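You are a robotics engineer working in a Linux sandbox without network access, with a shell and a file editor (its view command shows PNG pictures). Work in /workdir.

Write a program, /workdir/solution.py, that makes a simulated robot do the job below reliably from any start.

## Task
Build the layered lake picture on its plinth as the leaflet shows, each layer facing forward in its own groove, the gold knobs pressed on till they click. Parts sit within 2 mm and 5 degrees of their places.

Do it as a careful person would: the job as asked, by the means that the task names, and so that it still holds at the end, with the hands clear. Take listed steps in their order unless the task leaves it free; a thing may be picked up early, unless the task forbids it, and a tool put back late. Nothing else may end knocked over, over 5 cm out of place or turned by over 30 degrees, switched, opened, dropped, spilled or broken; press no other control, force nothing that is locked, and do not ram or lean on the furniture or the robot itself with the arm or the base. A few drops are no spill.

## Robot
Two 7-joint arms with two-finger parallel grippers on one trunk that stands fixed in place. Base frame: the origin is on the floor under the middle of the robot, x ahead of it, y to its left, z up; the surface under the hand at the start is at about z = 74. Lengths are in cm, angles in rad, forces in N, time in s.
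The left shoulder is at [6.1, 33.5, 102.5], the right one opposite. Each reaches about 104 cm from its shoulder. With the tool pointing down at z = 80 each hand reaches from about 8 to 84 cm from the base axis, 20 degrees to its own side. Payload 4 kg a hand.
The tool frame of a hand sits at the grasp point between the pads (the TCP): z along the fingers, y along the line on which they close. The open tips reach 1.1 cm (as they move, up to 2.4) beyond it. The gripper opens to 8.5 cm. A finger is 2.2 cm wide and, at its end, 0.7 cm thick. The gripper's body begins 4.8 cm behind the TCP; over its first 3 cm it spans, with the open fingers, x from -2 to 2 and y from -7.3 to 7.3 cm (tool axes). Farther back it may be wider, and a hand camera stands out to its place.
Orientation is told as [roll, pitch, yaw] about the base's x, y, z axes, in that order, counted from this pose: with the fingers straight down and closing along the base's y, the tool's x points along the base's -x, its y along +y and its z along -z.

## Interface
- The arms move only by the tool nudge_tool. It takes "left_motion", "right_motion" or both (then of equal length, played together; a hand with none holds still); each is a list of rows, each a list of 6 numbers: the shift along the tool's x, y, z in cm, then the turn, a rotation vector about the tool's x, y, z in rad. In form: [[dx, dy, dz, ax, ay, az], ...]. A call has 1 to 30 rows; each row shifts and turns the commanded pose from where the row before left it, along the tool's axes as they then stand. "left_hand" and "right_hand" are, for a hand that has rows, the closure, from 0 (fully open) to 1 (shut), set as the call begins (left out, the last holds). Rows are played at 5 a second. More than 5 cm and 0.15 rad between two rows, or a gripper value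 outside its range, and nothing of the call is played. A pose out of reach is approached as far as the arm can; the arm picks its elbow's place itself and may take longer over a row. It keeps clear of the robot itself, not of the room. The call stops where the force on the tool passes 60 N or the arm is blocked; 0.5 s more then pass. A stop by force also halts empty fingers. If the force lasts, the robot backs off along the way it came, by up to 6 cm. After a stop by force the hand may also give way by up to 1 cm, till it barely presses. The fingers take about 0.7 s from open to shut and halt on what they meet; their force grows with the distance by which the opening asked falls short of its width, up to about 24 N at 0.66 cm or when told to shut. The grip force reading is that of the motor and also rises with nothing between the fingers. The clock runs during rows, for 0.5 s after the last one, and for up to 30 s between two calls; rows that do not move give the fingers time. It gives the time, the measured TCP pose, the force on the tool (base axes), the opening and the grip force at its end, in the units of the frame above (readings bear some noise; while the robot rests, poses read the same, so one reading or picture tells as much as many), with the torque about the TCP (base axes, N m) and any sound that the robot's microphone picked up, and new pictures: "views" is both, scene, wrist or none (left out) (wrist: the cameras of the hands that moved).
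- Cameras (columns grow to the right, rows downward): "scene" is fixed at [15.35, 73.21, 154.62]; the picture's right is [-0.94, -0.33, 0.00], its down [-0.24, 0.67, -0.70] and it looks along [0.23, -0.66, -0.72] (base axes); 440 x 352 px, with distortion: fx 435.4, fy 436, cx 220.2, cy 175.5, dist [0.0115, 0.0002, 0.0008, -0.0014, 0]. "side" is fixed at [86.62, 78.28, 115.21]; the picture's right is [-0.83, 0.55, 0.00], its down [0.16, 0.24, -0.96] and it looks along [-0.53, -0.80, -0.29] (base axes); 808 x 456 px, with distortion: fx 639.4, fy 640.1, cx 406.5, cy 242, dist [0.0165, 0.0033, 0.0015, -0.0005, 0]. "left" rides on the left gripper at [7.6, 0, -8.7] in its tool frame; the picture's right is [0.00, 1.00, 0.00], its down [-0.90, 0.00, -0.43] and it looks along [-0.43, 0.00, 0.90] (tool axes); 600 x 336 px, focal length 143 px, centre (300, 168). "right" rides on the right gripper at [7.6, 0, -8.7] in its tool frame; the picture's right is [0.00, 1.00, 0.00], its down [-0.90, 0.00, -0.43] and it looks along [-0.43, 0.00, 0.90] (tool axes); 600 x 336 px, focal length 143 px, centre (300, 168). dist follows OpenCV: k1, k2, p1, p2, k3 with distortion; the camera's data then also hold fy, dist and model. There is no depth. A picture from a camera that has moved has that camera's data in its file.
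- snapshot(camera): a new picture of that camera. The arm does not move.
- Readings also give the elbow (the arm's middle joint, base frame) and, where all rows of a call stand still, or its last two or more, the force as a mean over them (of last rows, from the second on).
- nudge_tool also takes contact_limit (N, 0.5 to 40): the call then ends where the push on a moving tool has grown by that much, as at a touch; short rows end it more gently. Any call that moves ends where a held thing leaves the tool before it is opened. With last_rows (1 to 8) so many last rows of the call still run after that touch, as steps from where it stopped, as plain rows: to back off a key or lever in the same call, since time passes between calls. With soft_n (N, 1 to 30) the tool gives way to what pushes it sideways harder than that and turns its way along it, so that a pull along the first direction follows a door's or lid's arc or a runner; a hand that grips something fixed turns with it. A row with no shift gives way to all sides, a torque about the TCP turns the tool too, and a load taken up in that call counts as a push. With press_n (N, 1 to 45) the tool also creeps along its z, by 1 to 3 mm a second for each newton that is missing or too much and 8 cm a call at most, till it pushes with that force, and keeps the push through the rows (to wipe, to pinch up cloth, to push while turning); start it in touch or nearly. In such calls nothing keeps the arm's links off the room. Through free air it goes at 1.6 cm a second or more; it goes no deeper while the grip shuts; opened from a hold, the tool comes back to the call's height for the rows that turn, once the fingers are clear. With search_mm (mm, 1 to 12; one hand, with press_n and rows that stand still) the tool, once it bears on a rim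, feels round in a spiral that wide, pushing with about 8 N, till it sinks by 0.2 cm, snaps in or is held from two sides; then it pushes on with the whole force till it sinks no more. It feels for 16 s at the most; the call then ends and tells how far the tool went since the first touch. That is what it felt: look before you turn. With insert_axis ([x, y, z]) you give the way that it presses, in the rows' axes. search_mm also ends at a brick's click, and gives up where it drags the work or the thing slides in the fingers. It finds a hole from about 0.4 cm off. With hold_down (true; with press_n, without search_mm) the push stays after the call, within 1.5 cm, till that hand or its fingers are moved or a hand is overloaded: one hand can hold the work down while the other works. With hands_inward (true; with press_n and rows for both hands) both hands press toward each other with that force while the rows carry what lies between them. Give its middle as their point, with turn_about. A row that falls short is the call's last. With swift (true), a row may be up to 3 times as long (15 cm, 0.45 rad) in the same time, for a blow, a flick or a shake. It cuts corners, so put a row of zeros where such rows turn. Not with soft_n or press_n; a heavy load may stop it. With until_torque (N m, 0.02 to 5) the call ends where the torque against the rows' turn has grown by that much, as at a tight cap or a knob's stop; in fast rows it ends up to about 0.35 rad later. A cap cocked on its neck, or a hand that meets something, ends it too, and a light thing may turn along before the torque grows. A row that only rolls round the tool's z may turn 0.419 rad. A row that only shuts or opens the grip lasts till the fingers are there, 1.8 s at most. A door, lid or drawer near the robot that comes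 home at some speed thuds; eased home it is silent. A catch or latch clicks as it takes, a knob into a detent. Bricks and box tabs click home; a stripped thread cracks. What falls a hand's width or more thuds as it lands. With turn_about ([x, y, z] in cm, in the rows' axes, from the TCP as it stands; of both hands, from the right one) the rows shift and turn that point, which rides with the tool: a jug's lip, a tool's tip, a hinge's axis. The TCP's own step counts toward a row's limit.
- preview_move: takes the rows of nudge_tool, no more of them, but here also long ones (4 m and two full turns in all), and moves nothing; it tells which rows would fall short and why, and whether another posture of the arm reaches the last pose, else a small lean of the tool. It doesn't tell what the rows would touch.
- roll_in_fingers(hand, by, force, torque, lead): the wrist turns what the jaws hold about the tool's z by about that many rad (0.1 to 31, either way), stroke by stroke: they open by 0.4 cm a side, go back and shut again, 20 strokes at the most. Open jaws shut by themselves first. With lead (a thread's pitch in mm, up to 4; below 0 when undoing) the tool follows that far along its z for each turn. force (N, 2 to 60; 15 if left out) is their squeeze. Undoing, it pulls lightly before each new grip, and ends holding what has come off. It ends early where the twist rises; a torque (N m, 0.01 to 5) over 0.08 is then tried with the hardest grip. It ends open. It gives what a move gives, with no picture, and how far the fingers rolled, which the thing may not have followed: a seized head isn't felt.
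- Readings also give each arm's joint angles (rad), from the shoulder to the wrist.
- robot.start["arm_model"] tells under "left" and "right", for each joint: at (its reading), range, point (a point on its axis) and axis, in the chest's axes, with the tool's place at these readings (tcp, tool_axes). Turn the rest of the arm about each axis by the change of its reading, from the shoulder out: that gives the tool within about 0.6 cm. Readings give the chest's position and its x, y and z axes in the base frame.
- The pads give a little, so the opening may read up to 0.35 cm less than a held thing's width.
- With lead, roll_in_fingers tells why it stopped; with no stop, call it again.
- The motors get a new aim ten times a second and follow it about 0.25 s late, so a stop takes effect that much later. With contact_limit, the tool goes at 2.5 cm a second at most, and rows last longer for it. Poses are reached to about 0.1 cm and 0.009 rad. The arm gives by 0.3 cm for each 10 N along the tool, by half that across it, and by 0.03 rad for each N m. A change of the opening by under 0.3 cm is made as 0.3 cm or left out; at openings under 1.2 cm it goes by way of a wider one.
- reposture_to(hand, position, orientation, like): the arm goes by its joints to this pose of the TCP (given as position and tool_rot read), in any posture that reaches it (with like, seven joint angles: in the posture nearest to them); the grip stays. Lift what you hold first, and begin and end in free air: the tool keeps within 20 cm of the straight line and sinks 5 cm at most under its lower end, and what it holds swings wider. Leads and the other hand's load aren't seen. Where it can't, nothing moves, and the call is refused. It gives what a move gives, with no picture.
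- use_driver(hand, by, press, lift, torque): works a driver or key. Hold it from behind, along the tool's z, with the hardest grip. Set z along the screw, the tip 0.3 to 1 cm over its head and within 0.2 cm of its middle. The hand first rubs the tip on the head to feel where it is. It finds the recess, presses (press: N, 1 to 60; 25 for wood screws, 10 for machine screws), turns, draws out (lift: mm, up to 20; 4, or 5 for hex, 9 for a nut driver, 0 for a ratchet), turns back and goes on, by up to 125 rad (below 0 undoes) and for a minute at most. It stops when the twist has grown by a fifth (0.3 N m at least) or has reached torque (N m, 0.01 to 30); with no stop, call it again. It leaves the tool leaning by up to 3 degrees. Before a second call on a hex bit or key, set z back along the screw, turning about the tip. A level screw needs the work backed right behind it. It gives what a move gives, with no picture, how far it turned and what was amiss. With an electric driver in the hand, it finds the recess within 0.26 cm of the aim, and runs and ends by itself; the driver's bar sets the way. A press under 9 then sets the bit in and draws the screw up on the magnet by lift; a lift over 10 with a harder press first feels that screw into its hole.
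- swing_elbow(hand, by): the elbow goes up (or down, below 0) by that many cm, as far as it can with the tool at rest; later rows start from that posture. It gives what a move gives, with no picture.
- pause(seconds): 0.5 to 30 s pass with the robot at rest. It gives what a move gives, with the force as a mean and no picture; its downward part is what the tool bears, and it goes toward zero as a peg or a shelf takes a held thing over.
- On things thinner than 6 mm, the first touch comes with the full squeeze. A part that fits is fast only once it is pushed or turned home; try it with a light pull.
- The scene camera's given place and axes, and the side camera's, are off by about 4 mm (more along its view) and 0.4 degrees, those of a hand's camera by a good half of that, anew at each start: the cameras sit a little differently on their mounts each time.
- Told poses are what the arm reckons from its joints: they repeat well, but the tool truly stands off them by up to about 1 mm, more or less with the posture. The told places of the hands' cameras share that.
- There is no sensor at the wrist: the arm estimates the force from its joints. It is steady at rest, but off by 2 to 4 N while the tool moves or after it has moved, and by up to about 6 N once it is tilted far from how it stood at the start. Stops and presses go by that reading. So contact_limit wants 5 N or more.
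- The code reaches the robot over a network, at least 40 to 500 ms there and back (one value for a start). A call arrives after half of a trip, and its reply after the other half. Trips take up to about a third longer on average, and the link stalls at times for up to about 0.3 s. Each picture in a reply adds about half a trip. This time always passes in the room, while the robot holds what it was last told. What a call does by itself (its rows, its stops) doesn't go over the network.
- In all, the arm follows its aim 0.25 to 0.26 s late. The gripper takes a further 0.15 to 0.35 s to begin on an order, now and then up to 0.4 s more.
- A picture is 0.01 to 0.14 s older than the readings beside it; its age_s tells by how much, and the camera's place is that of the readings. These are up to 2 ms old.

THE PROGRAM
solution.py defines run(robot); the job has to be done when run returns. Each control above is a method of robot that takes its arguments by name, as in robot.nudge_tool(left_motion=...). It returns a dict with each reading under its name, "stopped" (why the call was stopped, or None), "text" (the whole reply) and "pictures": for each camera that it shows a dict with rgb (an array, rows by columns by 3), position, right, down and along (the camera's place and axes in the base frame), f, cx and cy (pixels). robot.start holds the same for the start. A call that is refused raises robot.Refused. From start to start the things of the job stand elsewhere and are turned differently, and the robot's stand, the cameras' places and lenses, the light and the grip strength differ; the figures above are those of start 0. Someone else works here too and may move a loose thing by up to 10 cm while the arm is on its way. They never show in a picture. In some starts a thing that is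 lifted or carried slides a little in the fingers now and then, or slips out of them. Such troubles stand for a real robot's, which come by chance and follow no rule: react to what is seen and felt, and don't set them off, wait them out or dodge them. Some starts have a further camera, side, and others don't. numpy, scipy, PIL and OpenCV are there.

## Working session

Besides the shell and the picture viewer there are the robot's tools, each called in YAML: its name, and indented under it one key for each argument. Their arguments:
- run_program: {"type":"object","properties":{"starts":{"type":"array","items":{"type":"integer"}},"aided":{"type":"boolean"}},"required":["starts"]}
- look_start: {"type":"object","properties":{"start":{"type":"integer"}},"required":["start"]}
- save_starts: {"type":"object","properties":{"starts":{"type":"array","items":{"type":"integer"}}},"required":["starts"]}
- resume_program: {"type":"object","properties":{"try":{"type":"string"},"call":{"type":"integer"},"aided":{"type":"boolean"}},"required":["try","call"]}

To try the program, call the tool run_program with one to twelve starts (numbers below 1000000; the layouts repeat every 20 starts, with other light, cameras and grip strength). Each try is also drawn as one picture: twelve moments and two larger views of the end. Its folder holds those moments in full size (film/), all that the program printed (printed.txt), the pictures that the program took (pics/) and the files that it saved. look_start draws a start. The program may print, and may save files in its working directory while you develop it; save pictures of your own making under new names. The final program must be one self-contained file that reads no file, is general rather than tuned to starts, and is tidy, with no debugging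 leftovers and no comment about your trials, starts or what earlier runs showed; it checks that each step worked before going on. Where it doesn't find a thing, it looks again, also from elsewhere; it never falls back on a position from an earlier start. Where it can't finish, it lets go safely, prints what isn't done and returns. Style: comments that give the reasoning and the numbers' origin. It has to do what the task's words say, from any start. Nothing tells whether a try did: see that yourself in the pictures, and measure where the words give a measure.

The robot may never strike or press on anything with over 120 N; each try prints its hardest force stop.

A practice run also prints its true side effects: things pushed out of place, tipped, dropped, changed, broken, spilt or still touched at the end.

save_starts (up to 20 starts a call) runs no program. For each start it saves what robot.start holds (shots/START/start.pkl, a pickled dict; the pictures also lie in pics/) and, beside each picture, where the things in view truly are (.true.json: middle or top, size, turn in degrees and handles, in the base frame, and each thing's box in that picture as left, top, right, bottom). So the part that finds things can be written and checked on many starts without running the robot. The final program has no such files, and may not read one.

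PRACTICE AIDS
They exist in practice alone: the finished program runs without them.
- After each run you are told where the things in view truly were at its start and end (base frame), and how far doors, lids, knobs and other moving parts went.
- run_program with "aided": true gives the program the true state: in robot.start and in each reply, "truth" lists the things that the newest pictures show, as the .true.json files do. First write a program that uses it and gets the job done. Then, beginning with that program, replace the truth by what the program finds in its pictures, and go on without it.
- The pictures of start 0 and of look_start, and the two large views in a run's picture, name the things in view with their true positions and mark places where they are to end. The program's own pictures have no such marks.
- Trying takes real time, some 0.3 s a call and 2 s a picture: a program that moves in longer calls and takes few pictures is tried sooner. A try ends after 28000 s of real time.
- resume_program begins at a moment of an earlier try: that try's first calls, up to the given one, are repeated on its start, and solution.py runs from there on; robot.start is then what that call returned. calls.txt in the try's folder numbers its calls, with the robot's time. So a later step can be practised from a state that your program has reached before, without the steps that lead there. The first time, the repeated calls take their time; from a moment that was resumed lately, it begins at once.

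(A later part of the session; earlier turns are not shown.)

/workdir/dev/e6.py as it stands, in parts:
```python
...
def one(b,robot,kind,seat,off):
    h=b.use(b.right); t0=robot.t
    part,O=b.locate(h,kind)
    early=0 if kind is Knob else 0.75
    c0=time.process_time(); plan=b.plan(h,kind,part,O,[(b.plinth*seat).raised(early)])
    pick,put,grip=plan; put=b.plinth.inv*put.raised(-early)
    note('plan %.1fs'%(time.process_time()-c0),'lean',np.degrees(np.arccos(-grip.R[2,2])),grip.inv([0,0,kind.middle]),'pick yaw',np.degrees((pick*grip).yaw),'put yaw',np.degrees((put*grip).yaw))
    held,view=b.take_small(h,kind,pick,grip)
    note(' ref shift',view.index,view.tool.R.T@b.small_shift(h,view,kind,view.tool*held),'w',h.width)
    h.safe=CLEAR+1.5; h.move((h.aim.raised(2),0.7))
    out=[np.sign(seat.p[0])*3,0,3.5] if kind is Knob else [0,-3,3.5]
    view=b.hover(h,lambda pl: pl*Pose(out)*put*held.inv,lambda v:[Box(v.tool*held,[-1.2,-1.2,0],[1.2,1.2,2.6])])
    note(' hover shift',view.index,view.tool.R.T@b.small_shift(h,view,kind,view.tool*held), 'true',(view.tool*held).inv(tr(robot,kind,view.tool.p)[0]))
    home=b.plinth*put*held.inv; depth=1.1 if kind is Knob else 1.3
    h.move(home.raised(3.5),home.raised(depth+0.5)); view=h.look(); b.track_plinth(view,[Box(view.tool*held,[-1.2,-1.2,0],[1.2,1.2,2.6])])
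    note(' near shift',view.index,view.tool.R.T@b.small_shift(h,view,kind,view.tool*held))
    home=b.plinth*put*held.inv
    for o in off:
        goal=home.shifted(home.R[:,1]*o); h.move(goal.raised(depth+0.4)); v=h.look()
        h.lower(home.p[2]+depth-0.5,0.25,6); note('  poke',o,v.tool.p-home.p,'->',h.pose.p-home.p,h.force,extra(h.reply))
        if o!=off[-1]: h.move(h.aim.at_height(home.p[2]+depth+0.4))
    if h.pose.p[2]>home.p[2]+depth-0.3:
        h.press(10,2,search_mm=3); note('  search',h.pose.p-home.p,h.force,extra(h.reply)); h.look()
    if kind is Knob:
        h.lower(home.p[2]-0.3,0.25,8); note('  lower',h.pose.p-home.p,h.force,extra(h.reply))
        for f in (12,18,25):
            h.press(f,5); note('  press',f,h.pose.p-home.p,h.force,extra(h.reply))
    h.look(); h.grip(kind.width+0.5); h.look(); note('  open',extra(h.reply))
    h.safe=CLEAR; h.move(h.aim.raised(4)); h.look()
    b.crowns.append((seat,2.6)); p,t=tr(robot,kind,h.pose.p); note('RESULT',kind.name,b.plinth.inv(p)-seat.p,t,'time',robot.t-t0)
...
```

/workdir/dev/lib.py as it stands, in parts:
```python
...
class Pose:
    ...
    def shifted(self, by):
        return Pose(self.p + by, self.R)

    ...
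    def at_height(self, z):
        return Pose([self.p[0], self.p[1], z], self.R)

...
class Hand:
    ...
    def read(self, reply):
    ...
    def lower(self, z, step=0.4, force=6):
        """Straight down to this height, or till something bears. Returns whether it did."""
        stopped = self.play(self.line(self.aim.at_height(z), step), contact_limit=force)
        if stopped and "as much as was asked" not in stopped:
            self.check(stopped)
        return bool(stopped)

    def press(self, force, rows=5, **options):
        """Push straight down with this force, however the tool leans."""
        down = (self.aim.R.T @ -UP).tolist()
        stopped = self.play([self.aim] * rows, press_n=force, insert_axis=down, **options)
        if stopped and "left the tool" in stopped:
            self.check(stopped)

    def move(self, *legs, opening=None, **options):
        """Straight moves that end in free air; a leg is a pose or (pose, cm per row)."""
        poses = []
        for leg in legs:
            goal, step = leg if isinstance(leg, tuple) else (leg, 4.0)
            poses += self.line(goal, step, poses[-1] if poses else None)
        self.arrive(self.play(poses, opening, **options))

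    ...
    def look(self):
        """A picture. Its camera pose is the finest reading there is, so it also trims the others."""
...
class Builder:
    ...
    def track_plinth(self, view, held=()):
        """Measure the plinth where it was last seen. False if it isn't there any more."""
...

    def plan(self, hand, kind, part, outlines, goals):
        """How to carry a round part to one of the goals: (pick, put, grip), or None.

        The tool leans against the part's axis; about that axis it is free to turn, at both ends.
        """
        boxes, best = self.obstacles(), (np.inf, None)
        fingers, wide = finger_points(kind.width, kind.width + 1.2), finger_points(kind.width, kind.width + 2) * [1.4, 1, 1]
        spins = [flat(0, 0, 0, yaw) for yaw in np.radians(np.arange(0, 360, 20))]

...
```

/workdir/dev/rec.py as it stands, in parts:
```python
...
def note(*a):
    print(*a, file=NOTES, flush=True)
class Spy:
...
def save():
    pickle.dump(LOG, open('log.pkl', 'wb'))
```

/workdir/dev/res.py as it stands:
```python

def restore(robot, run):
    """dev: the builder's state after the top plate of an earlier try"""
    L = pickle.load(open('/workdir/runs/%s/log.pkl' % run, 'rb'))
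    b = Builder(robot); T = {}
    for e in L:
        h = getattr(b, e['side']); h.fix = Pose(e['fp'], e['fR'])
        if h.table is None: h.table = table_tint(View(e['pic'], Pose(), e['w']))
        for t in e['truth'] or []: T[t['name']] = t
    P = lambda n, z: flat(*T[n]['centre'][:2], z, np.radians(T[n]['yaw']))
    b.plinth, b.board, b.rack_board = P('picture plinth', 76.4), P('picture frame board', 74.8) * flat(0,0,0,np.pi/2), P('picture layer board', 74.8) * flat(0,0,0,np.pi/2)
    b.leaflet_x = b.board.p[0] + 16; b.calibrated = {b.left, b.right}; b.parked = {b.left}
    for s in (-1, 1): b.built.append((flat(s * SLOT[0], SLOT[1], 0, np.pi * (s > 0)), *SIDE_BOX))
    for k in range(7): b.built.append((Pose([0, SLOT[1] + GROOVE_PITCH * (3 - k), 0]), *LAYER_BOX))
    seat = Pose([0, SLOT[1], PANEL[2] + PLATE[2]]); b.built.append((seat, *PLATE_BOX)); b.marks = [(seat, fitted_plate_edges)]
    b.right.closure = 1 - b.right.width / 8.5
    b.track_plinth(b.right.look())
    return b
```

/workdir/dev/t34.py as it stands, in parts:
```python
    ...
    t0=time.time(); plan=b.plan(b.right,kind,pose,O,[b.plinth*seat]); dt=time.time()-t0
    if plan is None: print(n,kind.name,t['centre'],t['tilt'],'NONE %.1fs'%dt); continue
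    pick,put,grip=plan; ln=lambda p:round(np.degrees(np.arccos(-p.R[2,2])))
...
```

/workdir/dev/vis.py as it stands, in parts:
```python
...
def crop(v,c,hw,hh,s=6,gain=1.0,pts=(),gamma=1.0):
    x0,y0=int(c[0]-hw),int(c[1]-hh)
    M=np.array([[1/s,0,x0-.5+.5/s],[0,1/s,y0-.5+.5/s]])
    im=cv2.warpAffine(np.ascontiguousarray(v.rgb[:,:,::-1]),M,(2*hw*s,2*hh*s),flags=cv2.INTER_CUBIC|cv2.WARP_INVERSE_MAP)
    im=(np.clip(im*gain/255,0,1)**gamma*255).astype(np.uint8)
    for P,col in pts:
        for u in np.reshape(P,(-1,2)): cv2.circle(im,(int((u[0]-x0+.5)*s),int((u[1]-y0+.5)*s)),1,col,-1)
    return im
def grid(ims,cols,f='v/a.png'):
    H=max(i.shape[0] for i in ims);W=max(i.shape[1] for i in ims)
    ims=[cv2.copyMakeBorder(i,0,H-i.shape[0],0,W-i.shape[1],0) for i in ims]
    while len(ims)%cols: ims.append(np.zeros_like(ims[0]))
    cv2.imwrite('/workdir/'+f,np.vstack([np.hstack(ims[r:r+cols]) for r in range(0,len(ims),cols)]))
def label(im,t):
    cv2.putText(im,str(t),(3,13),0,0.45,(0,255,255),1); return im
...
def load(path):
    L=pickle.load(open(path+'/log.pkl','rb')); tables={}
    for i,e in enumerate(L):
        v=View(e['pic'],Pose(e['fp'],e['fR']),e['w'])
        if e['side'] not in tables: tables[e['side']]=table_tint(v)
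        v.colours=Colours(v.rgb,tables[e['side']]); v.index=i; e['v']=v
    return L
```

```bash
cd /workdir && sed -i 's/def plan(self, hand, kind/def plan_carry(self, hand, kind/' src/n_small.py && sed -i 's/plan=b.plan(/way=b.plan_carry(/; s/if plan is None/if way is None/; s/pick,put,grip=plan/pick,put,grip=way/' dev/t34.py dev/e6.py && sh dev/mk.sh && python3 dev/t34.py;  cat dev/lib.py dev/rec.py dev/res.py dev/e6.py > solution.py
```

```text
0 pink rose [24.6, -17.8, 74.8] 62 NONE 0.0s
1 green rose [41.1, -19.2, 76.1] 0 0.8s lean -23.0 mid [ 0.   0.  -0.9] pick 23 80 put yaw 100
2 gold knob [31.6, -16.5, 75.8] 0 2.5s lean 0.0 mid [ 0.    0.   -0.75] pick 0 160 put yaw -180
3 gold knob [22.9, -6.1, 74.9] 87 NONE 0.0s
4 pink rose [30.1, -19.8, 76.4] 3 1.3s lean -23.0 mid [ 0.8  0.  -0.6] pick 23 -100 put yaw 100
5 green rose [37.2, -19.0, 75.6] 61 NONE 0.1s
6 gold knob [29.0, -10.8, 75.0] 0 2.6s lean 0.0 mid [ 0.    0.   -0.75] pick 0 140 put yaw 20
7 pink rose [31.2, -1.4, 75.3] 0 0.8s lean -23.0 mid [ 0.   0.  -0.9] pick 23 120 put yaw 100
8 green rose [41.0, -8.0, 76.1] 0 1.1s lean -23.0 mid [ 0.   0.  -0.9] pick 23 100 put yaw 100
9 gold knob [26.6, -20.9, 75.8] 0 2.9s lean 0.0 mid [ 0.    0.   -0.75] pick 0 60 put yaw 140
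10 gold knob [24.9, -9.7, 75.8] 0 1.7s lean 0.0 mid [ 0.    0.   -0.75] pick 0 180 put yaw -120
11 pink rose [49.5, -9.8, 74.8] 62 0.1s lean 45.0 mid [-0.4   0.   -0.15] pick 23 -79 put yaw -80
12 green rose [39.2, -25.8, 76.1] 0 0.9s lean -23.0 mid [ 0.   0.  -0.9] pick 23 80 put yaw 100
13 gold knob [56.9, -9.7, 74.9] 90 NONE 0.0s
14 gold knob [44.3, -9.8, 74.9] 90 NONE 0.0s
15 pink rose [38.9, -4.8, 74.8] 62 0.1s lean 45.0 mid [ 0.    0.   -0.75] pick 17 -84 put yaw -80
16 green rose [47.1, -1.3, 75.3] 0 0.5s lean -23.0 mid [ 0.   0.  -0.9] pick 23 100 put yaw 100
17 gold knob [22.6, -10.1, 74.9] 90 NONE 0.0s
18 gold knob [28.5, -8.1, 75.8] 0 3.8s lean 0.0 mid [ 0.    0.   -0.75] pick 0 120 put yaw 120
19 pink rose [47.2, -12.1, 75.3] 180 NONE 0.0s
20 green rose [35.8, -35.2, 76.1] 0 1.0s lean -23.0 mid [ 0.   0.  -0.9] pick 23 80 put yaw 100
21 gold knob [34.1, -26.8, 75.0] 0 3.3s lean 0.0 mid [ 0.8   0.   -0.75] pick 0 0 put yaw 20
22 gold knob [48.4, -27.7, 75.8] 0 4.8s lean 0.0 mid [ 0.    0.   -0.75] pick 0 100 put yaw 120
```

resume_program:
  try: "012_start37"
  call: 211
  aided: true

```text
start 37: the program ran to its end; ended at 581 s after 179 calls; force stops 0; side effects: none; picture: runs/013_start37/film.png
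truly, at the start (base frame, cm): picture plinth middle [42.6, 5.9, 75.2], turned -75.0 degrees; grooved frame side middle [45.1, -11.9, 81.5], turned -92.0 degrees; grooved frame side middle [44.8, -18.9, 81.5], turned -92.0 degrees; window mount middle [29.7, 32.7, 79.6], turned -95.0 degrees; reeds layer middle [37.2, 32.1, 79.6], turned -95.0 degrees; boat layer middle [44.8, 31.4, 79.6], turned -95.0 degrees; lake layer middle [25.9, 33.1, 79.6], turned -95.0 degrees; pines layer middle [48.6, 31.1, 79.6], turned -95.0 degrees; mountain layer middle [33.5, 32.4, 79.6], turned -95.0 degrees; sky layer middle [41.0, 31.7, 79.6], turned -95.0 degrees; open top plate middle [36.9, -26.6, 75.9], turned -2.0 degrees; pegged paper rose middle [31.2, -1.4, 75.3], turned 29.0 degrees; pegged paper rose middle [41.0, -8.0, 76.1], turned -83.0 degrees; gold knob middle [26.6, -20.9, 75.8], turned 178.0 degrees; gold knob middle [24.9, -9.7, 75.8], turned -20.0 degrees; picture frame board middle [37.3, -18.8, 75.2], turned -92.0 degrees
truly, at the end (base frame, cm): picture plinth middle [42.6, 6.0, 75.2], turned -75.0 degrees; grooved frame side middle [45.7, 0.0, 81.5], turned 105.0 degrees; grooved frame side middle [42.2, 12.9, 81.5], turned -75.0 degrees; window mount middle [41.6, 5.8, 81.2], turned -75.0 degrees; reeds layer middle [42.4, 6.1, 81.2], turned -75.0 degrees; boat layer middle [43.2, 6.3, 81.2], turned -75.0 degrees; lake layer middle [43.9, 6.5, 81.2], turned -75.0 degrees; pines layer middle [44.7, 6.7, 81.2], turned -75.0 degrees; mountain layer middle [45.5, 6.9, 81.2], turned -75.0 degrees; sky layer middle [46.2, 7.1, 81.2], turned -75.0 degrees; open top plate middle [43.9, 6.4, 86.5], turned 105.0 degrees; pegged paper rose middle [38.0, 8.9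, 76.4], turned 101.0 degrees; pegged paper rose middle [40.1, 1.2, 76.4], turned -71.0 degrees; gold knob middle [42.1, 13.1, 88.0], turned -161.0 degrees; gold knob middle [44.2, 0.3, 87.8], turned -114.0 degrees; picture layer board middle [37.2, 32.1, 75.0], turned -95.0 degrees
```

```bash
cd /workdir && cat runs/013_start37/notes.txt | cut -c1-330
```

```text
  plinth 0 [-0.06  0.09  0.02] 0.59 [0.01 0.01] 153 170
  small gold knob 4 [ 26.64 -20.93  75.71] [0. 0. 1.] cost 0.73 lead 0.59
plan 3.1s lean 0.0 [0.   0.   1.52] pick yaw -7.016709298534876e-15 put yaw 99.99999999999999
  before grip [ 0.    0.05 -0.  ]
  ~true in hand 6 gold knob [-0.07  0.06  1.45] tilt 0
 ref shift 6 [0.08 0.   0.06] w 1.89
  ~true in hand 7 gold knob [-0.13 -0.05  1.46] tilt 0
  plinth 7 [ 0.07 -0.23  0.01] 0.08 [0.03 0.02] 49 54
 hover shift 7 [-0.02  0.01 -0.01] true [ 0.1  -0.05  1.09]
  ~true in hand 8 gold knob [-0.07 -0.    1.42] tilt 0
  plinth 8 [-0.02  0.03 -0.01] -0.01 [0.01 0.02] 72 77
 near shift 8 [0.16 0.03 0.12]
  ~true in hand 9 gold knob [-0.1   0.02  1.46] tilt 0
   #23 t376 nudge r {'contact_limit': 6} [41.87 13.01 90.42] F [-0.7  0.3  0.7] w 1.89 stopped in row 4 (right hand): the force on the tool changed by as much as was asked 
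  poke 0 [-0.02 -0.    1.51] -> [-0.02  0.08  0.99] [-0.7  0.3  0.7] right joints allow a turn about the tool's z of: [3.142, -4.014] | stopped in row 4 (right hand): the force on the tool changed by as much as was asked; the commanded pose now lies on the row's line, as far along as the tool got
  search [0.12 0.23 1.01] [-2.8 -1.8  6.3] right joints allow a turn about the tool's z of: [3.142, -4.014] | the right tool went since the first touch: [0.11, 0.08, 0.01]
  ~true in hand 10 gold knob [-0.14  0.03  1.47] tilt 1
   #26 t395 nudge r {'contact_limit': 8} [42.12 13.01 89.36] F [-0.6 -0.8  2. ] w 1.89 stopped in row 5 (right hand): the force on the tool changed by as much as was asked 
  lower [ 0.23  0.07 -0.06] [-0.6 -0.8  2. ] right joints allow a turn about the tool's z of: [3.142, -4.014] | stopped in row 5 (right hand): the force on the tool changed by as much as was asked; the commanded pose now lies on the row's line, as far along as the tool got
  press 12 [ 0.2   0.17 -0.15] [-2.2 -1.4 11.1] right joints allow a turn about the tool's z of: [3.142, -4.014]
  press 18 [ 0.21  0.24 -0.13] [-4.2 -3.1 18.5] right joints allow a turn about the tool's z of: [3.142, -4.014]
  press 25 [ 0.22  0.28 -0.13] [-4.7 -4.3 25.4] right joints allow a turn about the tool's z of: [3.142, -4.014]
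  ~true in hand 11 gold knob [-0.13  0.01  1.32] tilt 4
  open right joints allow a turn about the tool's z of: [3.142, -4.014]
RESULT gold knob [-0.1   0.17  1.2 ] 0 time 60.5
  small gold knob 16 [25.05 -9.71 75.84] [0. 0. 1.] cost 0.87 lead 0.47
plan 2.1s lean 0.0 [0.   0.   1.52] pick yaw -20.00000000000001 put yaw 39.999999999999986
  before grip [-0.02  0.03  0.02]
  ~true in hand 18 gold knob [-0.15  0.08  1.52] tilt 0
 ref shift 18 [0.06 0.05 0.05] w 1.89
  ~true in hand 19 gold knob [-0.14  0.09  1.44] tilt 0
  plinth 19 [0.02 0.03 0.  ] 0.71 [0.03 0.06] 35 36
 hover shift 19 [ 0.08 -0.    0.06] true [0.14 0.09 1.08]
  ~true in hand 20 gold knob [-0.07  0.06  1.47] tilt 0
  plinth 20 [ 0.08 -0.75 -0.  ] 6.77 [0.5  0.06] 31 47
 near shift 20 [ 0.12 -0.05  0.09]
  ~true in hand 21 gold knob [-0.14  0.05  1.51] tilt 0
   #54 t429 nudge r {'contact_limit': 6} [45.59 -0.7  90.44] F [-0.7 -0.8 -0.7] w 1.89 stopped in row 4 (right hand): the force on the tool changed by as much as was asked 
  poke 0.3 [-0.08 -0.24  1.49] -> [-0.15 -0.28  1.05] [-0.7 -0.8 -0.7] right joints allow a turn about the tool's z of: [2.618, -5.061] | stopped in row 4 (right hand): the force on the tool changed by as much as was asked; the commanded pose now lies on the row's line, as far along as the tool got
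  ~true in hand 22 gold knob [-0.15  0.05  1.48] tilt 0
   #58 t433 nudge r {'contact_limit': 6} [45.61 -0.55 90.42] F [ 0.2 -0.3 -0.9] w 1.89 stopped in row 4 (right hand): the force on the tool changed by as much as was asked 
  poke 0.2 [-0.07 -0.14  1.57] -> [-0.13 -0.13  1.03] [ 0.2 -0.3 -0.9] right joints allow a turn about the tool's z of: [2.618, -5.061] | stopped in row 4 (right hand): the force on the tool changed by as much as was asked; the commanded pose now lies on the row's line, as far along as the tool got
  ~true in hand 23 gold knob [-0.1   0.11  1.47] tilt 0
   #62 t436 nudge r {'contact_limit': 6} [45.72 -0.48 90.42] F [-0.6  0.   0.3] w 1.89 stopped in row 4 (right hand): the force on the tool changed by as much as was asked 
  poke 0.1 [-0.08 -0.06  1.45] -> [-0.02 -0.05  1.02] [-0.6  0.   0.3] right joints allow a turn about the tool's z of: [2.618, -5.061] | stopped in row 4 (right hand): the force on the tool changed by as much as was asked; the commanded pose now lies on the row's line, as far along as the tool got
  ~true in hand 24 gold knob [-0.13  0.09  1.47] tilt 0
  poke 0 [0.03 0.   1.55] -> [ 0.07 -0.03  0.59] [ 0.1  0.5 -1.3] right joints allow a turn about the tool's z of: [2.618, -5.061]
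  ~true in hand 25 gold knob [-0.11  0.05  1.51] tilt 1
  poke -0.1 [0.08 0.09 1.49] -> [0.12 0.11 0.96] [-1.3 -2.4  3.9] right joints allow a turn about the tool's z of: [2.618, -5.061]
  ~true in hand 26 gold knob [-0.13  0.06  1.44] tilt 0
   #74 t447 nudge r {'contact_limit': 6} [45.83 -0.22 90.41] F [-1.1 -0.2  0.3] w 1.89 stopped in row 4 (right hand): the force on the tool changed by as much as was asked 
  poke -0.2 [0.11 0.18 1.52] -> [0.1  0.2  1.02] [-1.1 -0.2  0.3] right joints allow a turn about the tool's z of: [2.618, -5.061] | stopped in row 4 (right hand): the force on the tool changed by as much as was asked; the commanded pose now lies on the row's line, as far along as the tool got
  ~true in hand 27 gold knob [-0.13  0.12  1.43] tilt 0
   #78 t451 nudge r {'contact_limit': 6} [45.98 -0.15 90.43] F [-1.  -0.3  0.6] w 1.89 stopped in row 4 (right hand): the force on the tool changed by as much as was asked 
  poke -0.3 [0.24 0.23 1.51] -> [0.25 0.27 1.04] [-1.  -0.3  0.6] right joints allow a turn about the tool's z of: [2.618, -5.061] | stopped in row 4 (right hand): the force on the tool changed by as much as was asked; the commanded pose now lies on the row's line, as far along as the tool got
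  ~true in hand 28 gold knob [-0.15  0.04  1.43] tilt 0
   #82 t454 nudge r {'contact_limit': 6} [45.54 -0.65 90.43] F [-0.7 -1.4 -0.5] w 1.89 stopped in row 4 (right hand): the force on the tool changed by as much as was asked 
  poke 0.25 [-0.17 -0.26  1.51] -> [-0.19 -0.24  1.04] [-0.7 -1.4 -0.5] right joints allow a turn about the tool's z of: [2.618, -5.061] | stopped in row 4 (right hand): the force on the tool changed by as much as was asked; the commanded pose now lies on the row's line, as far along as the tool got
  search [-0.17 -0.    1.04] [-2.3 -2.7 10.7] right joints allow a turn about the tool's z of: [2.618, -5.061] | the right tool went since the first touch: [-0.02, 0.2, 0.02]
  ~true in hand 29 gold knob [-0.1   0.1   1.48] tilt 0
  lower [-0.1   0.05 -0.02] [-3.5 -2.6 14. ] right joints allow a turn about the tool's z of: [2.618, -5.061]
  press 12 [-0.1   0.05 -0.02] [-3.6 -2.  13.2] right joints allow a turn about the tool's z of: [2.618, -5.061]
  press 18 [-0.09  0.06 -0.04] [-4.7 -3.  18.2] right joints allow a turn about the tool's z of: [2.618, -5.061]
  press 25 [-0.08  0.07 -0.06] [-6.  -4.2 25.1] right joints allow a turn about the tool's z of: [2.618, -5.061]
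  ~true in hand 30 gold knob [-0.2   0.12  0.34] tilt 2
  open right joints allow a turn about the tool's z of: [2.618, -5.061]
RESULT gold knob [-1.  -1.3  0.9] 90 time 78.59999999999997
  small green rose 35 [41.11 -7.97 75.94] [0. 0. 1.] cost 1.53 lead 1.00
plan 1.1s lean 29.999999999999993 [-0.07  0.    1.59] pick yaw -7.016709298534876e-15 put yaw 80.0
   #101 t494 repos r {'hand': 'right'} [40.28 -7.99 96.62] F [-1.5 -1.2 -1.3] w 3.43  [ 0.88  0.18 -0.05  2.1   0.73  0.67 -1.47]
  before grip [ 0.1  -0.01 -0.01]
  ~true in hand 37 pegged paper rose [-0.55  0.04  2.1 ] tilt 0
 ref shift 37 [0.07 0.04 0.05] w 2.19
   #110 t507 repos r {'hand': 'right'} [36.55  0.09 98.13] F [-1.1  0.  -1.5] w 2.16  [ 1.1   0.23 -0.02  1.97  0.66  0.76 -1.46]
  ~true in hand 38 pegged paper rose [-0.53 -0.01  2.07] tilt 0
  plinth 38 [-0.07  0.36 -0.03] 0.04 [0.01 0.01] 117 157
 hover shift 38 [ 0.13 -0.01  0.1 ] true [ 0.11 -0.01  1.33]
  ~true in hand 39 pegged paper rose [-0.49 -0.01  2.07] tilt 0
  plinth 39 [-0.02 -0.02  0.  ] -0.14 [0.01 0.01] 85 92
 near shift 39 [0.12 0.02 0.09]
  ~true in hand 40 pegged paper rose [-0.5   0.05  2.07] tilt 0
   #117 t514 nudge r {'contact_limit': 6} [39.84  1.13 79.72] F [-1.3  0.7 -1.2] w 2.16 stopped in row 4 (right hand): the force on the tool changed by as much as was asked 
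  poke 0 [-0.01  0.    1.76] -> [ 0.05 -0.    1.28] [-1.3  0.7 -1.2] right joints allow a turn about the tool's z of: [3.142, -5.411] | stopped in row 4 (right hand): the force on the tool changed by as much as was asked; the commanded pose now lies on the row's line, as far along as the tool got
   #118 t518 nudge r {'press_n': 10, 'insert_axis': [-0.5003474302699141, 0.002597470269436939, 0.8658208256738185], 'search_mm': 3} [39.54  0.97 78.99] F [-0.7 -0.2 -0.1] w 2.16 the right tool went since the first touch: [-0.33, -0.16, -0.69] | stopped in row 2 (right hand): it sank and bears again, or is held from two sides 
  search [-0.25 -0.16  0.55] [-0.7 -0.2 -0.1] right joints allow a turn about the tool's z of: [3.316, -5.411] | the right tool went since the first touch: [-0.33, -0.16, -0.69] | stopped in row 2 (right hand): it sank and bears again, or is held from two sides; the commanded pose is now the measured one
  ~true in hand 41 pegged paper rose [-0.55  0.    2.05] tilt 0
  ~true in hand 42 pegged paper rose [-0.56  0.    2.05] tilt 0
  open right joints allow a turn about the tool's z of: [3.316, -5.411]
RESULT green rose [ 0.03 -0.41  1.3 ] 0 time 39.80000000000001
  small pink rose 47 [31.33 -1.3  75.21] [0. 0. 1.] cost 1.14 lead 0.75
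plan 0.9s lean 29.999999999999993 [-0.07  0.    1.59] pick yaw -40.00000000000002 put yaw 99.99999999999997
  before grip [ 0.05 -0.08 -0.01]
  ~true in hand 49 pegged paper rose [-0.38  0.07  2.12] tilt 4
 ref shift 49 [ 0.09 -0.09  0.07] w 2.13
  ~true in hand 50 pegged paper rose [-0.56 -0.01  2.17] tilt 1
  plinth 50 [-0.  0.  0.] 0.01 [0.01 0.01] 110 150
 hover shift 50 [ 0.05 -0.1   0.04] true [ 0.15 -0.01  1.17]
  ~true in hand 51 pegged paper rose [-0.59 -0.02  2.26] tilt 2
  plinth 51 [ 0.02 -0.03  0.06] -0.02 [0.01 0.  ] 82 93
 near shift 51 [ 0.03 -0.08  0.03]
  ~true in hand 52 pegged paper rose [-0.58 -0.05  2.21] tilt 2
   #144 t548 nudge r {'contact_limit': 6} [37.67  8.21 79.86] F [-1.1  0.3 -1.4] w 2.08 stopped in row 4 (right hand): the force on the tool changed by as much as was asked 
  poke 0.3 [ 0.13 -0.28  1.68] -> [ 0.1  -0.31  1.47] [-1.1  0.3 -1.4] right joints allow a turn about the tool's z of: [5.411, -4.363] | stopped in row 4 (right hand): the force on the tool changed by as much as was asked; the commanded pose now lies on the row's line, as far along as the tool got
  ~true in hand 53 pegged paper rose [-0.54 -0.    2.25] tilt 2
   #148 t552 nudge r {'contact_limit': 6} [37.54  8.43 79.67] F [-2.9 -1.1 -1.4] w 2.05 stopped in row 4 (right hand): the force on the tool changed by as much as was asked 
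  poke 0.2 [ 0.06 -0.17  1.69] -> [-0.04 -0.1   1.28] [-2.9 -1.1 -1.4] right joints allow a turn about the tool's z of: [5.411, -6.283] | stopped in row 4 (right hand): the force on the tool changed by as much as was asked; the commanded pose now lies on the row's line, as far along as the tool got
  ~true in hand 54 pegged paper rose [-0.57 -0.01  2.19] tilt 1
   #152 t555 nudge r {'contact_limit': 6} [37.56  8.43 79.64] F [-2.7  0.  -1.8] w 2.05 stopped in row 4 (right hand): the force on the tool changed by as much as was asked 
  poke 0.1 [ 0.03 -0.04  1.65] -> [-0.01 -0.09  1.24] [-2.7  0.  -1.8] right joints allow a turn about the tool's z of: [5.411, -6.283] | stopped in row 4 (right hand): the force on the tool changed by as much as was asked; the commanded pose now lies on the row's line, as far along as the tool got
  ~true in hand 55 pegged paper rose [-0.61  0.01  2.18] tilt 2
   #156 t559 nudge r {'contact_limit': 6} [37.6   8.49 79.65] F [-1.3 -0.5 -0.9] w 2.05 stopped in row 4 (right hand): the force on the tool changed by as much as was asked 
  poke 0 [ 0.03 -0.02  1.77] -> [ 0.04 -0.02  1.25] [-1.3 -0.5 -0.9] right joints allow a turn about the tool's z of: [5.411, -2.269] | stopped in row 4 (right hand): the force on the tool changed by as much as was asked; the commanded pose now lies on the row's line, as far along as the tool got
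  ~true in hand 56 pegged paper rose [-0.57  0.    2.25] tilt 2
  poke -0.1 [-0.03  0.05  1.71] -> [-0.    0.06  0.76] [-1.2  0.1 -0.6] right joints allow a turn about the tool's z of: [3.84, -1.745]
  ~true in hand 57 pegged paper rose [-0.49 -0.02  2.21] tilt 2
   #164 t566 nudge r {'contact_limit': 6} [37.51  8.69 79.84] F [-3.1 -1.9 -0.8] w 2.05 stopped in row 4 (right hand): the force on the tool changed by as much as was asked 
  poke -0.2 [-0.06  0.21  1.73] -> [-0.04  0.18  1.44] [-3.1 -1.9 -0.8] right joints allow a turn about the tool's z of: [5.411, -6.283] | stopped in row 4 (right hand): the force on the tool changed by as much as was asked; the commanded pose now lies on the row's line, as far along as the tool got
  ~true in hand 58 pegged paper rose [-0.6  -0.02  2.19] tilt 1
   #168 t569 nudge r {'contact_limit': 6} [37.33  8.79 79.85] F [-1.2  0.1 -1.5] w 2.05 stopped in row 4 (right hand): the force on the tool changed by as much as was asked 
  poke -0.3 [-0.17  0.27  1.77] -> [-0.21  0.28  1.46] [-1.2  0.1 -1.5] right joints allow a turn about the tool's z of: [5.411, -5.236] | stopped in row 4 (right hand): the force on the tool changed by as much as was asked; the commanded pose now lies on the row's line, as far along as the tool got
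  ~true in hand 59 pegged paper rose [-0.63 -0.02  2.24] tilt 1
   #172 t572 nudge r {'contact_limit': 6} [37.66  8.28 79.89] F [-1.7 -1.1 -1.2] w 2.05 stopped in row 4 (right hand): the force on the tool changed by as much as was asked 
  poke 0.25 [ 0.04 -0.23  1.72] -> [ 0.12 -0.24  1.49] [-1.7 -1.1 -1.2] right joints allow a turn about the tool's z of: [5.411, -3.84] | stopped in row 4 (right hand): the force on the tool changed by as much as was asked; the commanded pose now lies on the row's line, as far along as the tool got
   #173 t578 nudge r {'press_n': 10, 'insert_axis': [-0.4986147812860555, -0.006067716237687579, 0.8668024473331382], 'search_mm': 3} [37.42  8.57 79.01] F [-2.3 -0.1 -1.6] w 2.05 the right tool went since the first touch: [-0.23, 0.29, -0.84] | stopped in row 2 (right hand): it sank and bears again, or is held from two sides 
  search [-0.12  0.05  0.61] [-2.3 -0.1 -1.6] right joints allow a turn about the tool's z of: [3.84, -1.571] | the right tool went since the first touch: [-0.23, 0.29, -0.84] | stopped in row 2 (right hand): it sank and bears again, or is held from two sides; the commanded pose is now the measured one
  ~true in hand 60 pegged paper rose [-0.59 -0.01  2.26] tilt 1
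  ~true in hand 61 pegged paper rose [-0.59 -0.01  2.26] tilt 1
  open right joints allow a turn about the tool's z of: [3.84, -1.571]
RESULT pink rose [-0.09 -0.32  1.3 ] 0 time 59.10000000000002
```

View /workdir/runs/013_start37/film.png

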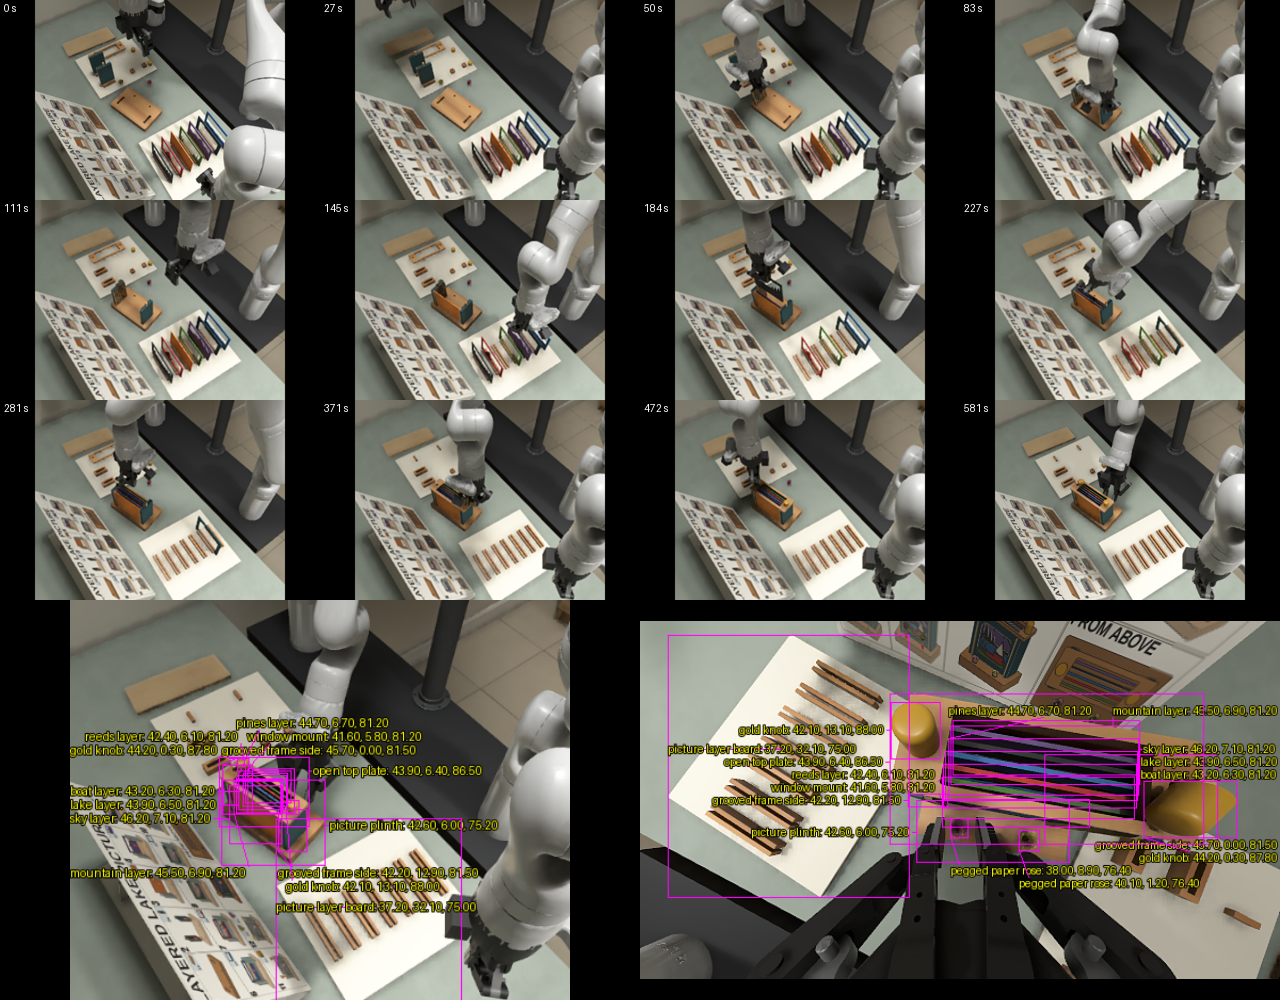

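```bash
cd /workdir && sed -n '209,245p' runs/013_start37/calls.txt | tr '\n' ';'; cat > dev/t35.py <<'EOF'
exec(open('dev/vis.py').read())
L=load('runs/013_start37'); ims=[]
for i in (5,6,7,8,9,11,19,20,36,37,38,39):
    v=L[i]['v']; ims.append(label(crop(v,[300,185],75,60,3,1.3,gamma=0.8),i))
grid(ims,4)
EOF
python3 dev/t35.py
```

```text
209 341.4 s nudge_tool;210 342.5 s nudge_tool;211 342.6 s snapshot;212 343.0 s snapshot;213 346.5 s nudge_tool;214 346.6 s snapshot;215 350.2 s nudge_tool;216 350.3 s snapshot;217 351.9 s nudge_tool;218 352.0 s snapshot;219 353.7 s nudge_tool;220 353.8 s snapshot;221 361.1 s nudge_tool;222 361.2 s snapshot;223 362.2 s nudge_tool;224 364.4 s nudge_tool;225 365.7 s nudge_tool;226 365.8 s snapshot;227 367.2 s nudge_tool;228 371.0 s nudge_tool;229 371.2 s snapshot;230 372.4 s nudge_tool;231 372.6 s snapshot;232 373.6 s nudge_tool;233 373.7 s snapshot;234 375.5 s nudge_tool;235 392.7 s nudge_tool;236 392.9 s snapshot;237 394.6 s nudge_tool;238 396.3 s nudge_tool;239 397.9 s nudge_tool;240 399.6 s nudge_tool;241 399.8 s snapshot;242 402.0 s nudge_tool;243 402.2 s snapshot;244 403.1 s nudge_tool;245 403.3 s snapshot;
```

View /workdir/v/a.png

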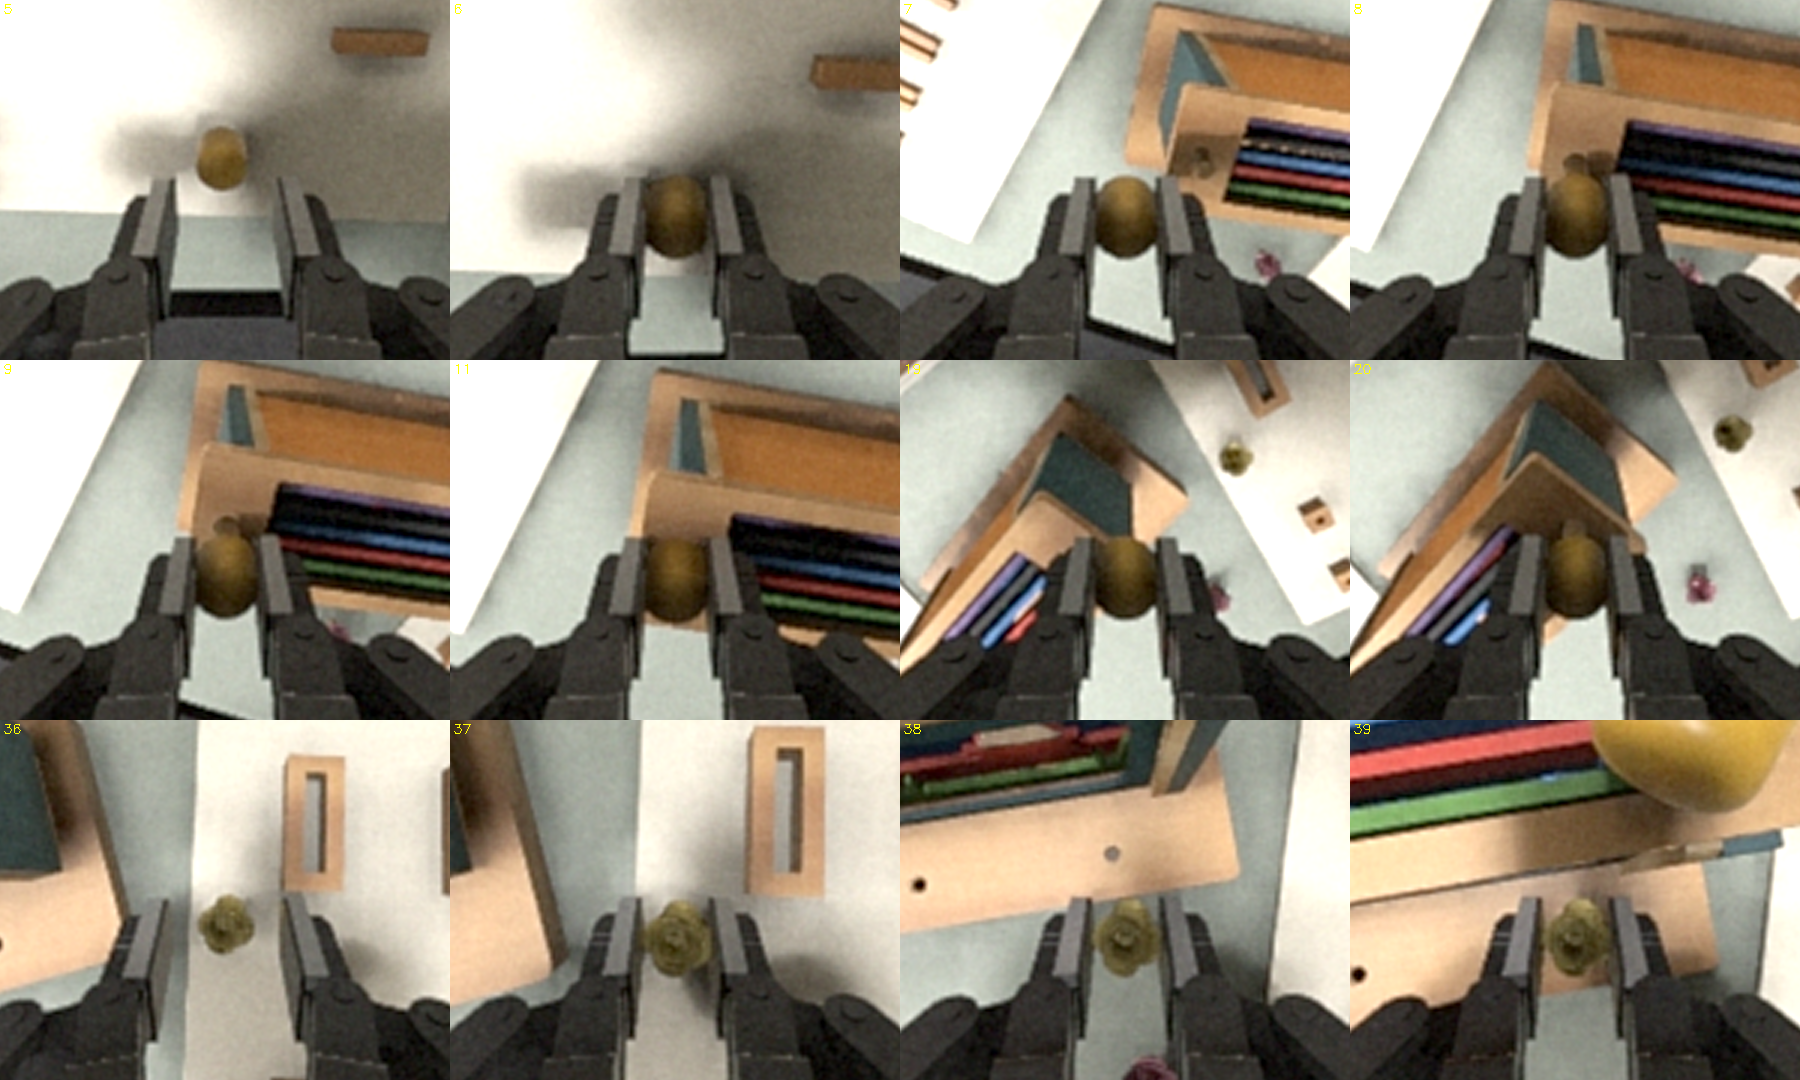

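```bash
cd /workdir && cat > dev/e7.py <<'EOF'

def extra(r): return ' | '.join(l.split('; the comm')[0] for l in r['text'].split('\n') if not l.startswith(('left_', 'right_', 'chest', 'time_s')) and 'joints allow' not in l)[:200]
def run(robot):
    robot=Spy(robot)
    try:
        b=restore(robot,'012_start37'); h=b.right; h.closure=1.0
        start=h.aim; zc=90.42
        def poke(o):
            h.move(start.shifted([o[0],o[1],0]).at_height(zc+0.3))
            p=h.pose.p-start.p; t0=robot.t
            st=h.lower(zc-0.5,0.2,6); ok=h.pose.p[2]<zc-0.3
            note('poke',np.array(o),p[:2],'->',h.pose.p[:2]-start.p[:2],'z %.2f'%(h.pose.p[2]-zc),h.force,st,'IN' if ok else '','%.1f'%(robot.t-t0))
            q=h.pose.p[:2]-start.p[:2]
            h.move(h.aim.at_height(zc+0.3)); return ok,q
        hits=[]
        for i,x in enumerate(np.arange(-0.16,0.25,0.08)):
            for y in np.arange(-0.16,0.25,0.08)[::(-1)**i]:
                ok,q=poke((x,y))
                if ok: hits.append(q)
        c=np.mean(hits,0) if hits else np.zeros(2); note('centre',c); b.track_plinth(h.look()); p0=b.plinth([-6.95,1.4,0])
        for mm,f,o in ((5,10,(0.15,0)),(5,10,(-0.1,0.15)),(3,10,(0,-0.12)),(7,10,(-0.15,-0.1)),(5,5,(0.1,0.15)),(3,5,(-0.12,0))):
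            c2=c+(b.plinth([-6.95,1.4,0])-p0)[:2]
            h.move(start.shifted([*(c2+o),0]).at_height(zc+0.3)); h.lower(zc-0.4,0.2,6); t0=robot.t
            h.press(f,2,search_mm=mm); note('search',mm,f,o,h.pose.p[:2]-start.p[:2]-c2,'z %.2f'%(h.pose.p[2]-zc),h.force,'%.1fs'%(robot.t-t0),extra(h.reply))
            h.move(h.aim.at_height(zc+0.5)); b.track_plinth(h.look())
    except Exception:
        note(traceback.format_exc()[-900:])
    finally:
        save()
EOF
cat dev/lib.py dev/rec.py dev/res.py dev/e7.py > solution.py
```

```text
(no output)
```

resume_program:
  try: "013_start37"
  call: 233
  aided: true

```text
start 37: the program ran to its end; ended at 619 s after 140 calls; force stops 0; side effects: sb knob0 is still touched; picture: runs/014_start37/film.png
truly, at the start (base frame, cm): picture plinth middle [42.6, 5.9, 75.2], turned -75.0 degrees; grooved frame side middle [45.1, -11.9, 81.5], turned -92.0 degrees; grooved frame side middle [44.8, -18.9, 81.5], turned -92.0 degrees; window mount middle [29.7, 32.7, 79.6], turned -95.0 degrees; reeds layer middle [37.2, 32.1, 79.6], turned -95.0 degrees; boat layer middle [44.8, 31.4, 79.6], turned -95.0 degrees; lake layer middle [25.9, 33.1, 79.6], turned -95.0 degrees; pines layer middle [48.6, 31.1, 79.6], turned -95.0 degrees; mountain layer middle [33.5, 32.4, 79.6], turned -95.0 degrees; sky layer middle [41.0, 31.7, 79.6], turned -95.0 degrees; open top plate middle [36.9, -26.6, 75.9], turned -2.0 degrees; pegged paper rose middle [31.2, -1.4, 75.3], turned 29.0 degrees; pegged paper rose middle [41.0, -8.0, 76.1], turned -83.0 degrees; gold knob middle [26.6, -20.9, 75.8], turned 178.0 degrees; gold knob middle [24.9, -9.7, 75.8], turned -20.0 degrees; picture frame board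 middle [37.3, -18.8, 75.2], turned -92.0 degrees
truly, at the end (base frame, cm): picture plinth middle [42.6, 5.9, 75.2], turned -75.0 degrees; grooved frame side middle [45.7, -0.2, 81.5], turned 105.0 degrees; grooved frame side middle [42.2, 12.8, 81.5], turned -74.0 degrees; window mount middle [41.6, 5.7, 81.2], turned -75.0 degrees; reeds layer middle [42.4, 5.9, 81.2], turned -75.0 degrees; boat layer middle [43.1, 6.1, 81.2], turned -75.0 degrees; lake layer middle [43.9, 6.4, 81.2], turned -75.0 degrees; pines layer middle [44.7, 6.6, 81.2], turned -75.0 degrees; mountain layer middle [45.5, 6.8, 81.2], turned -75.0 degrees; sky layer middle [46.2, 7.0, 81.2], turned -75.0 degrees; open top plate middle [44.0, 6.3, 86.6], turned 106.0 degrees; pegged paper rose middle [31.2, -1.4, 75.3], turned 29.0 degrees; pegged paper rose middle [41.0, -8.0, 76.1], turned -83.0 degrees; gold knob middle [42.0, 13.2, 89.4], turned -176.0 degrees; gold knob middle [24.9, -9.7, 75.8], turned -20.0 degrees; lake picture leaflet middle [65.6, 16.4, 87.3], turned -89.0 degrees
```

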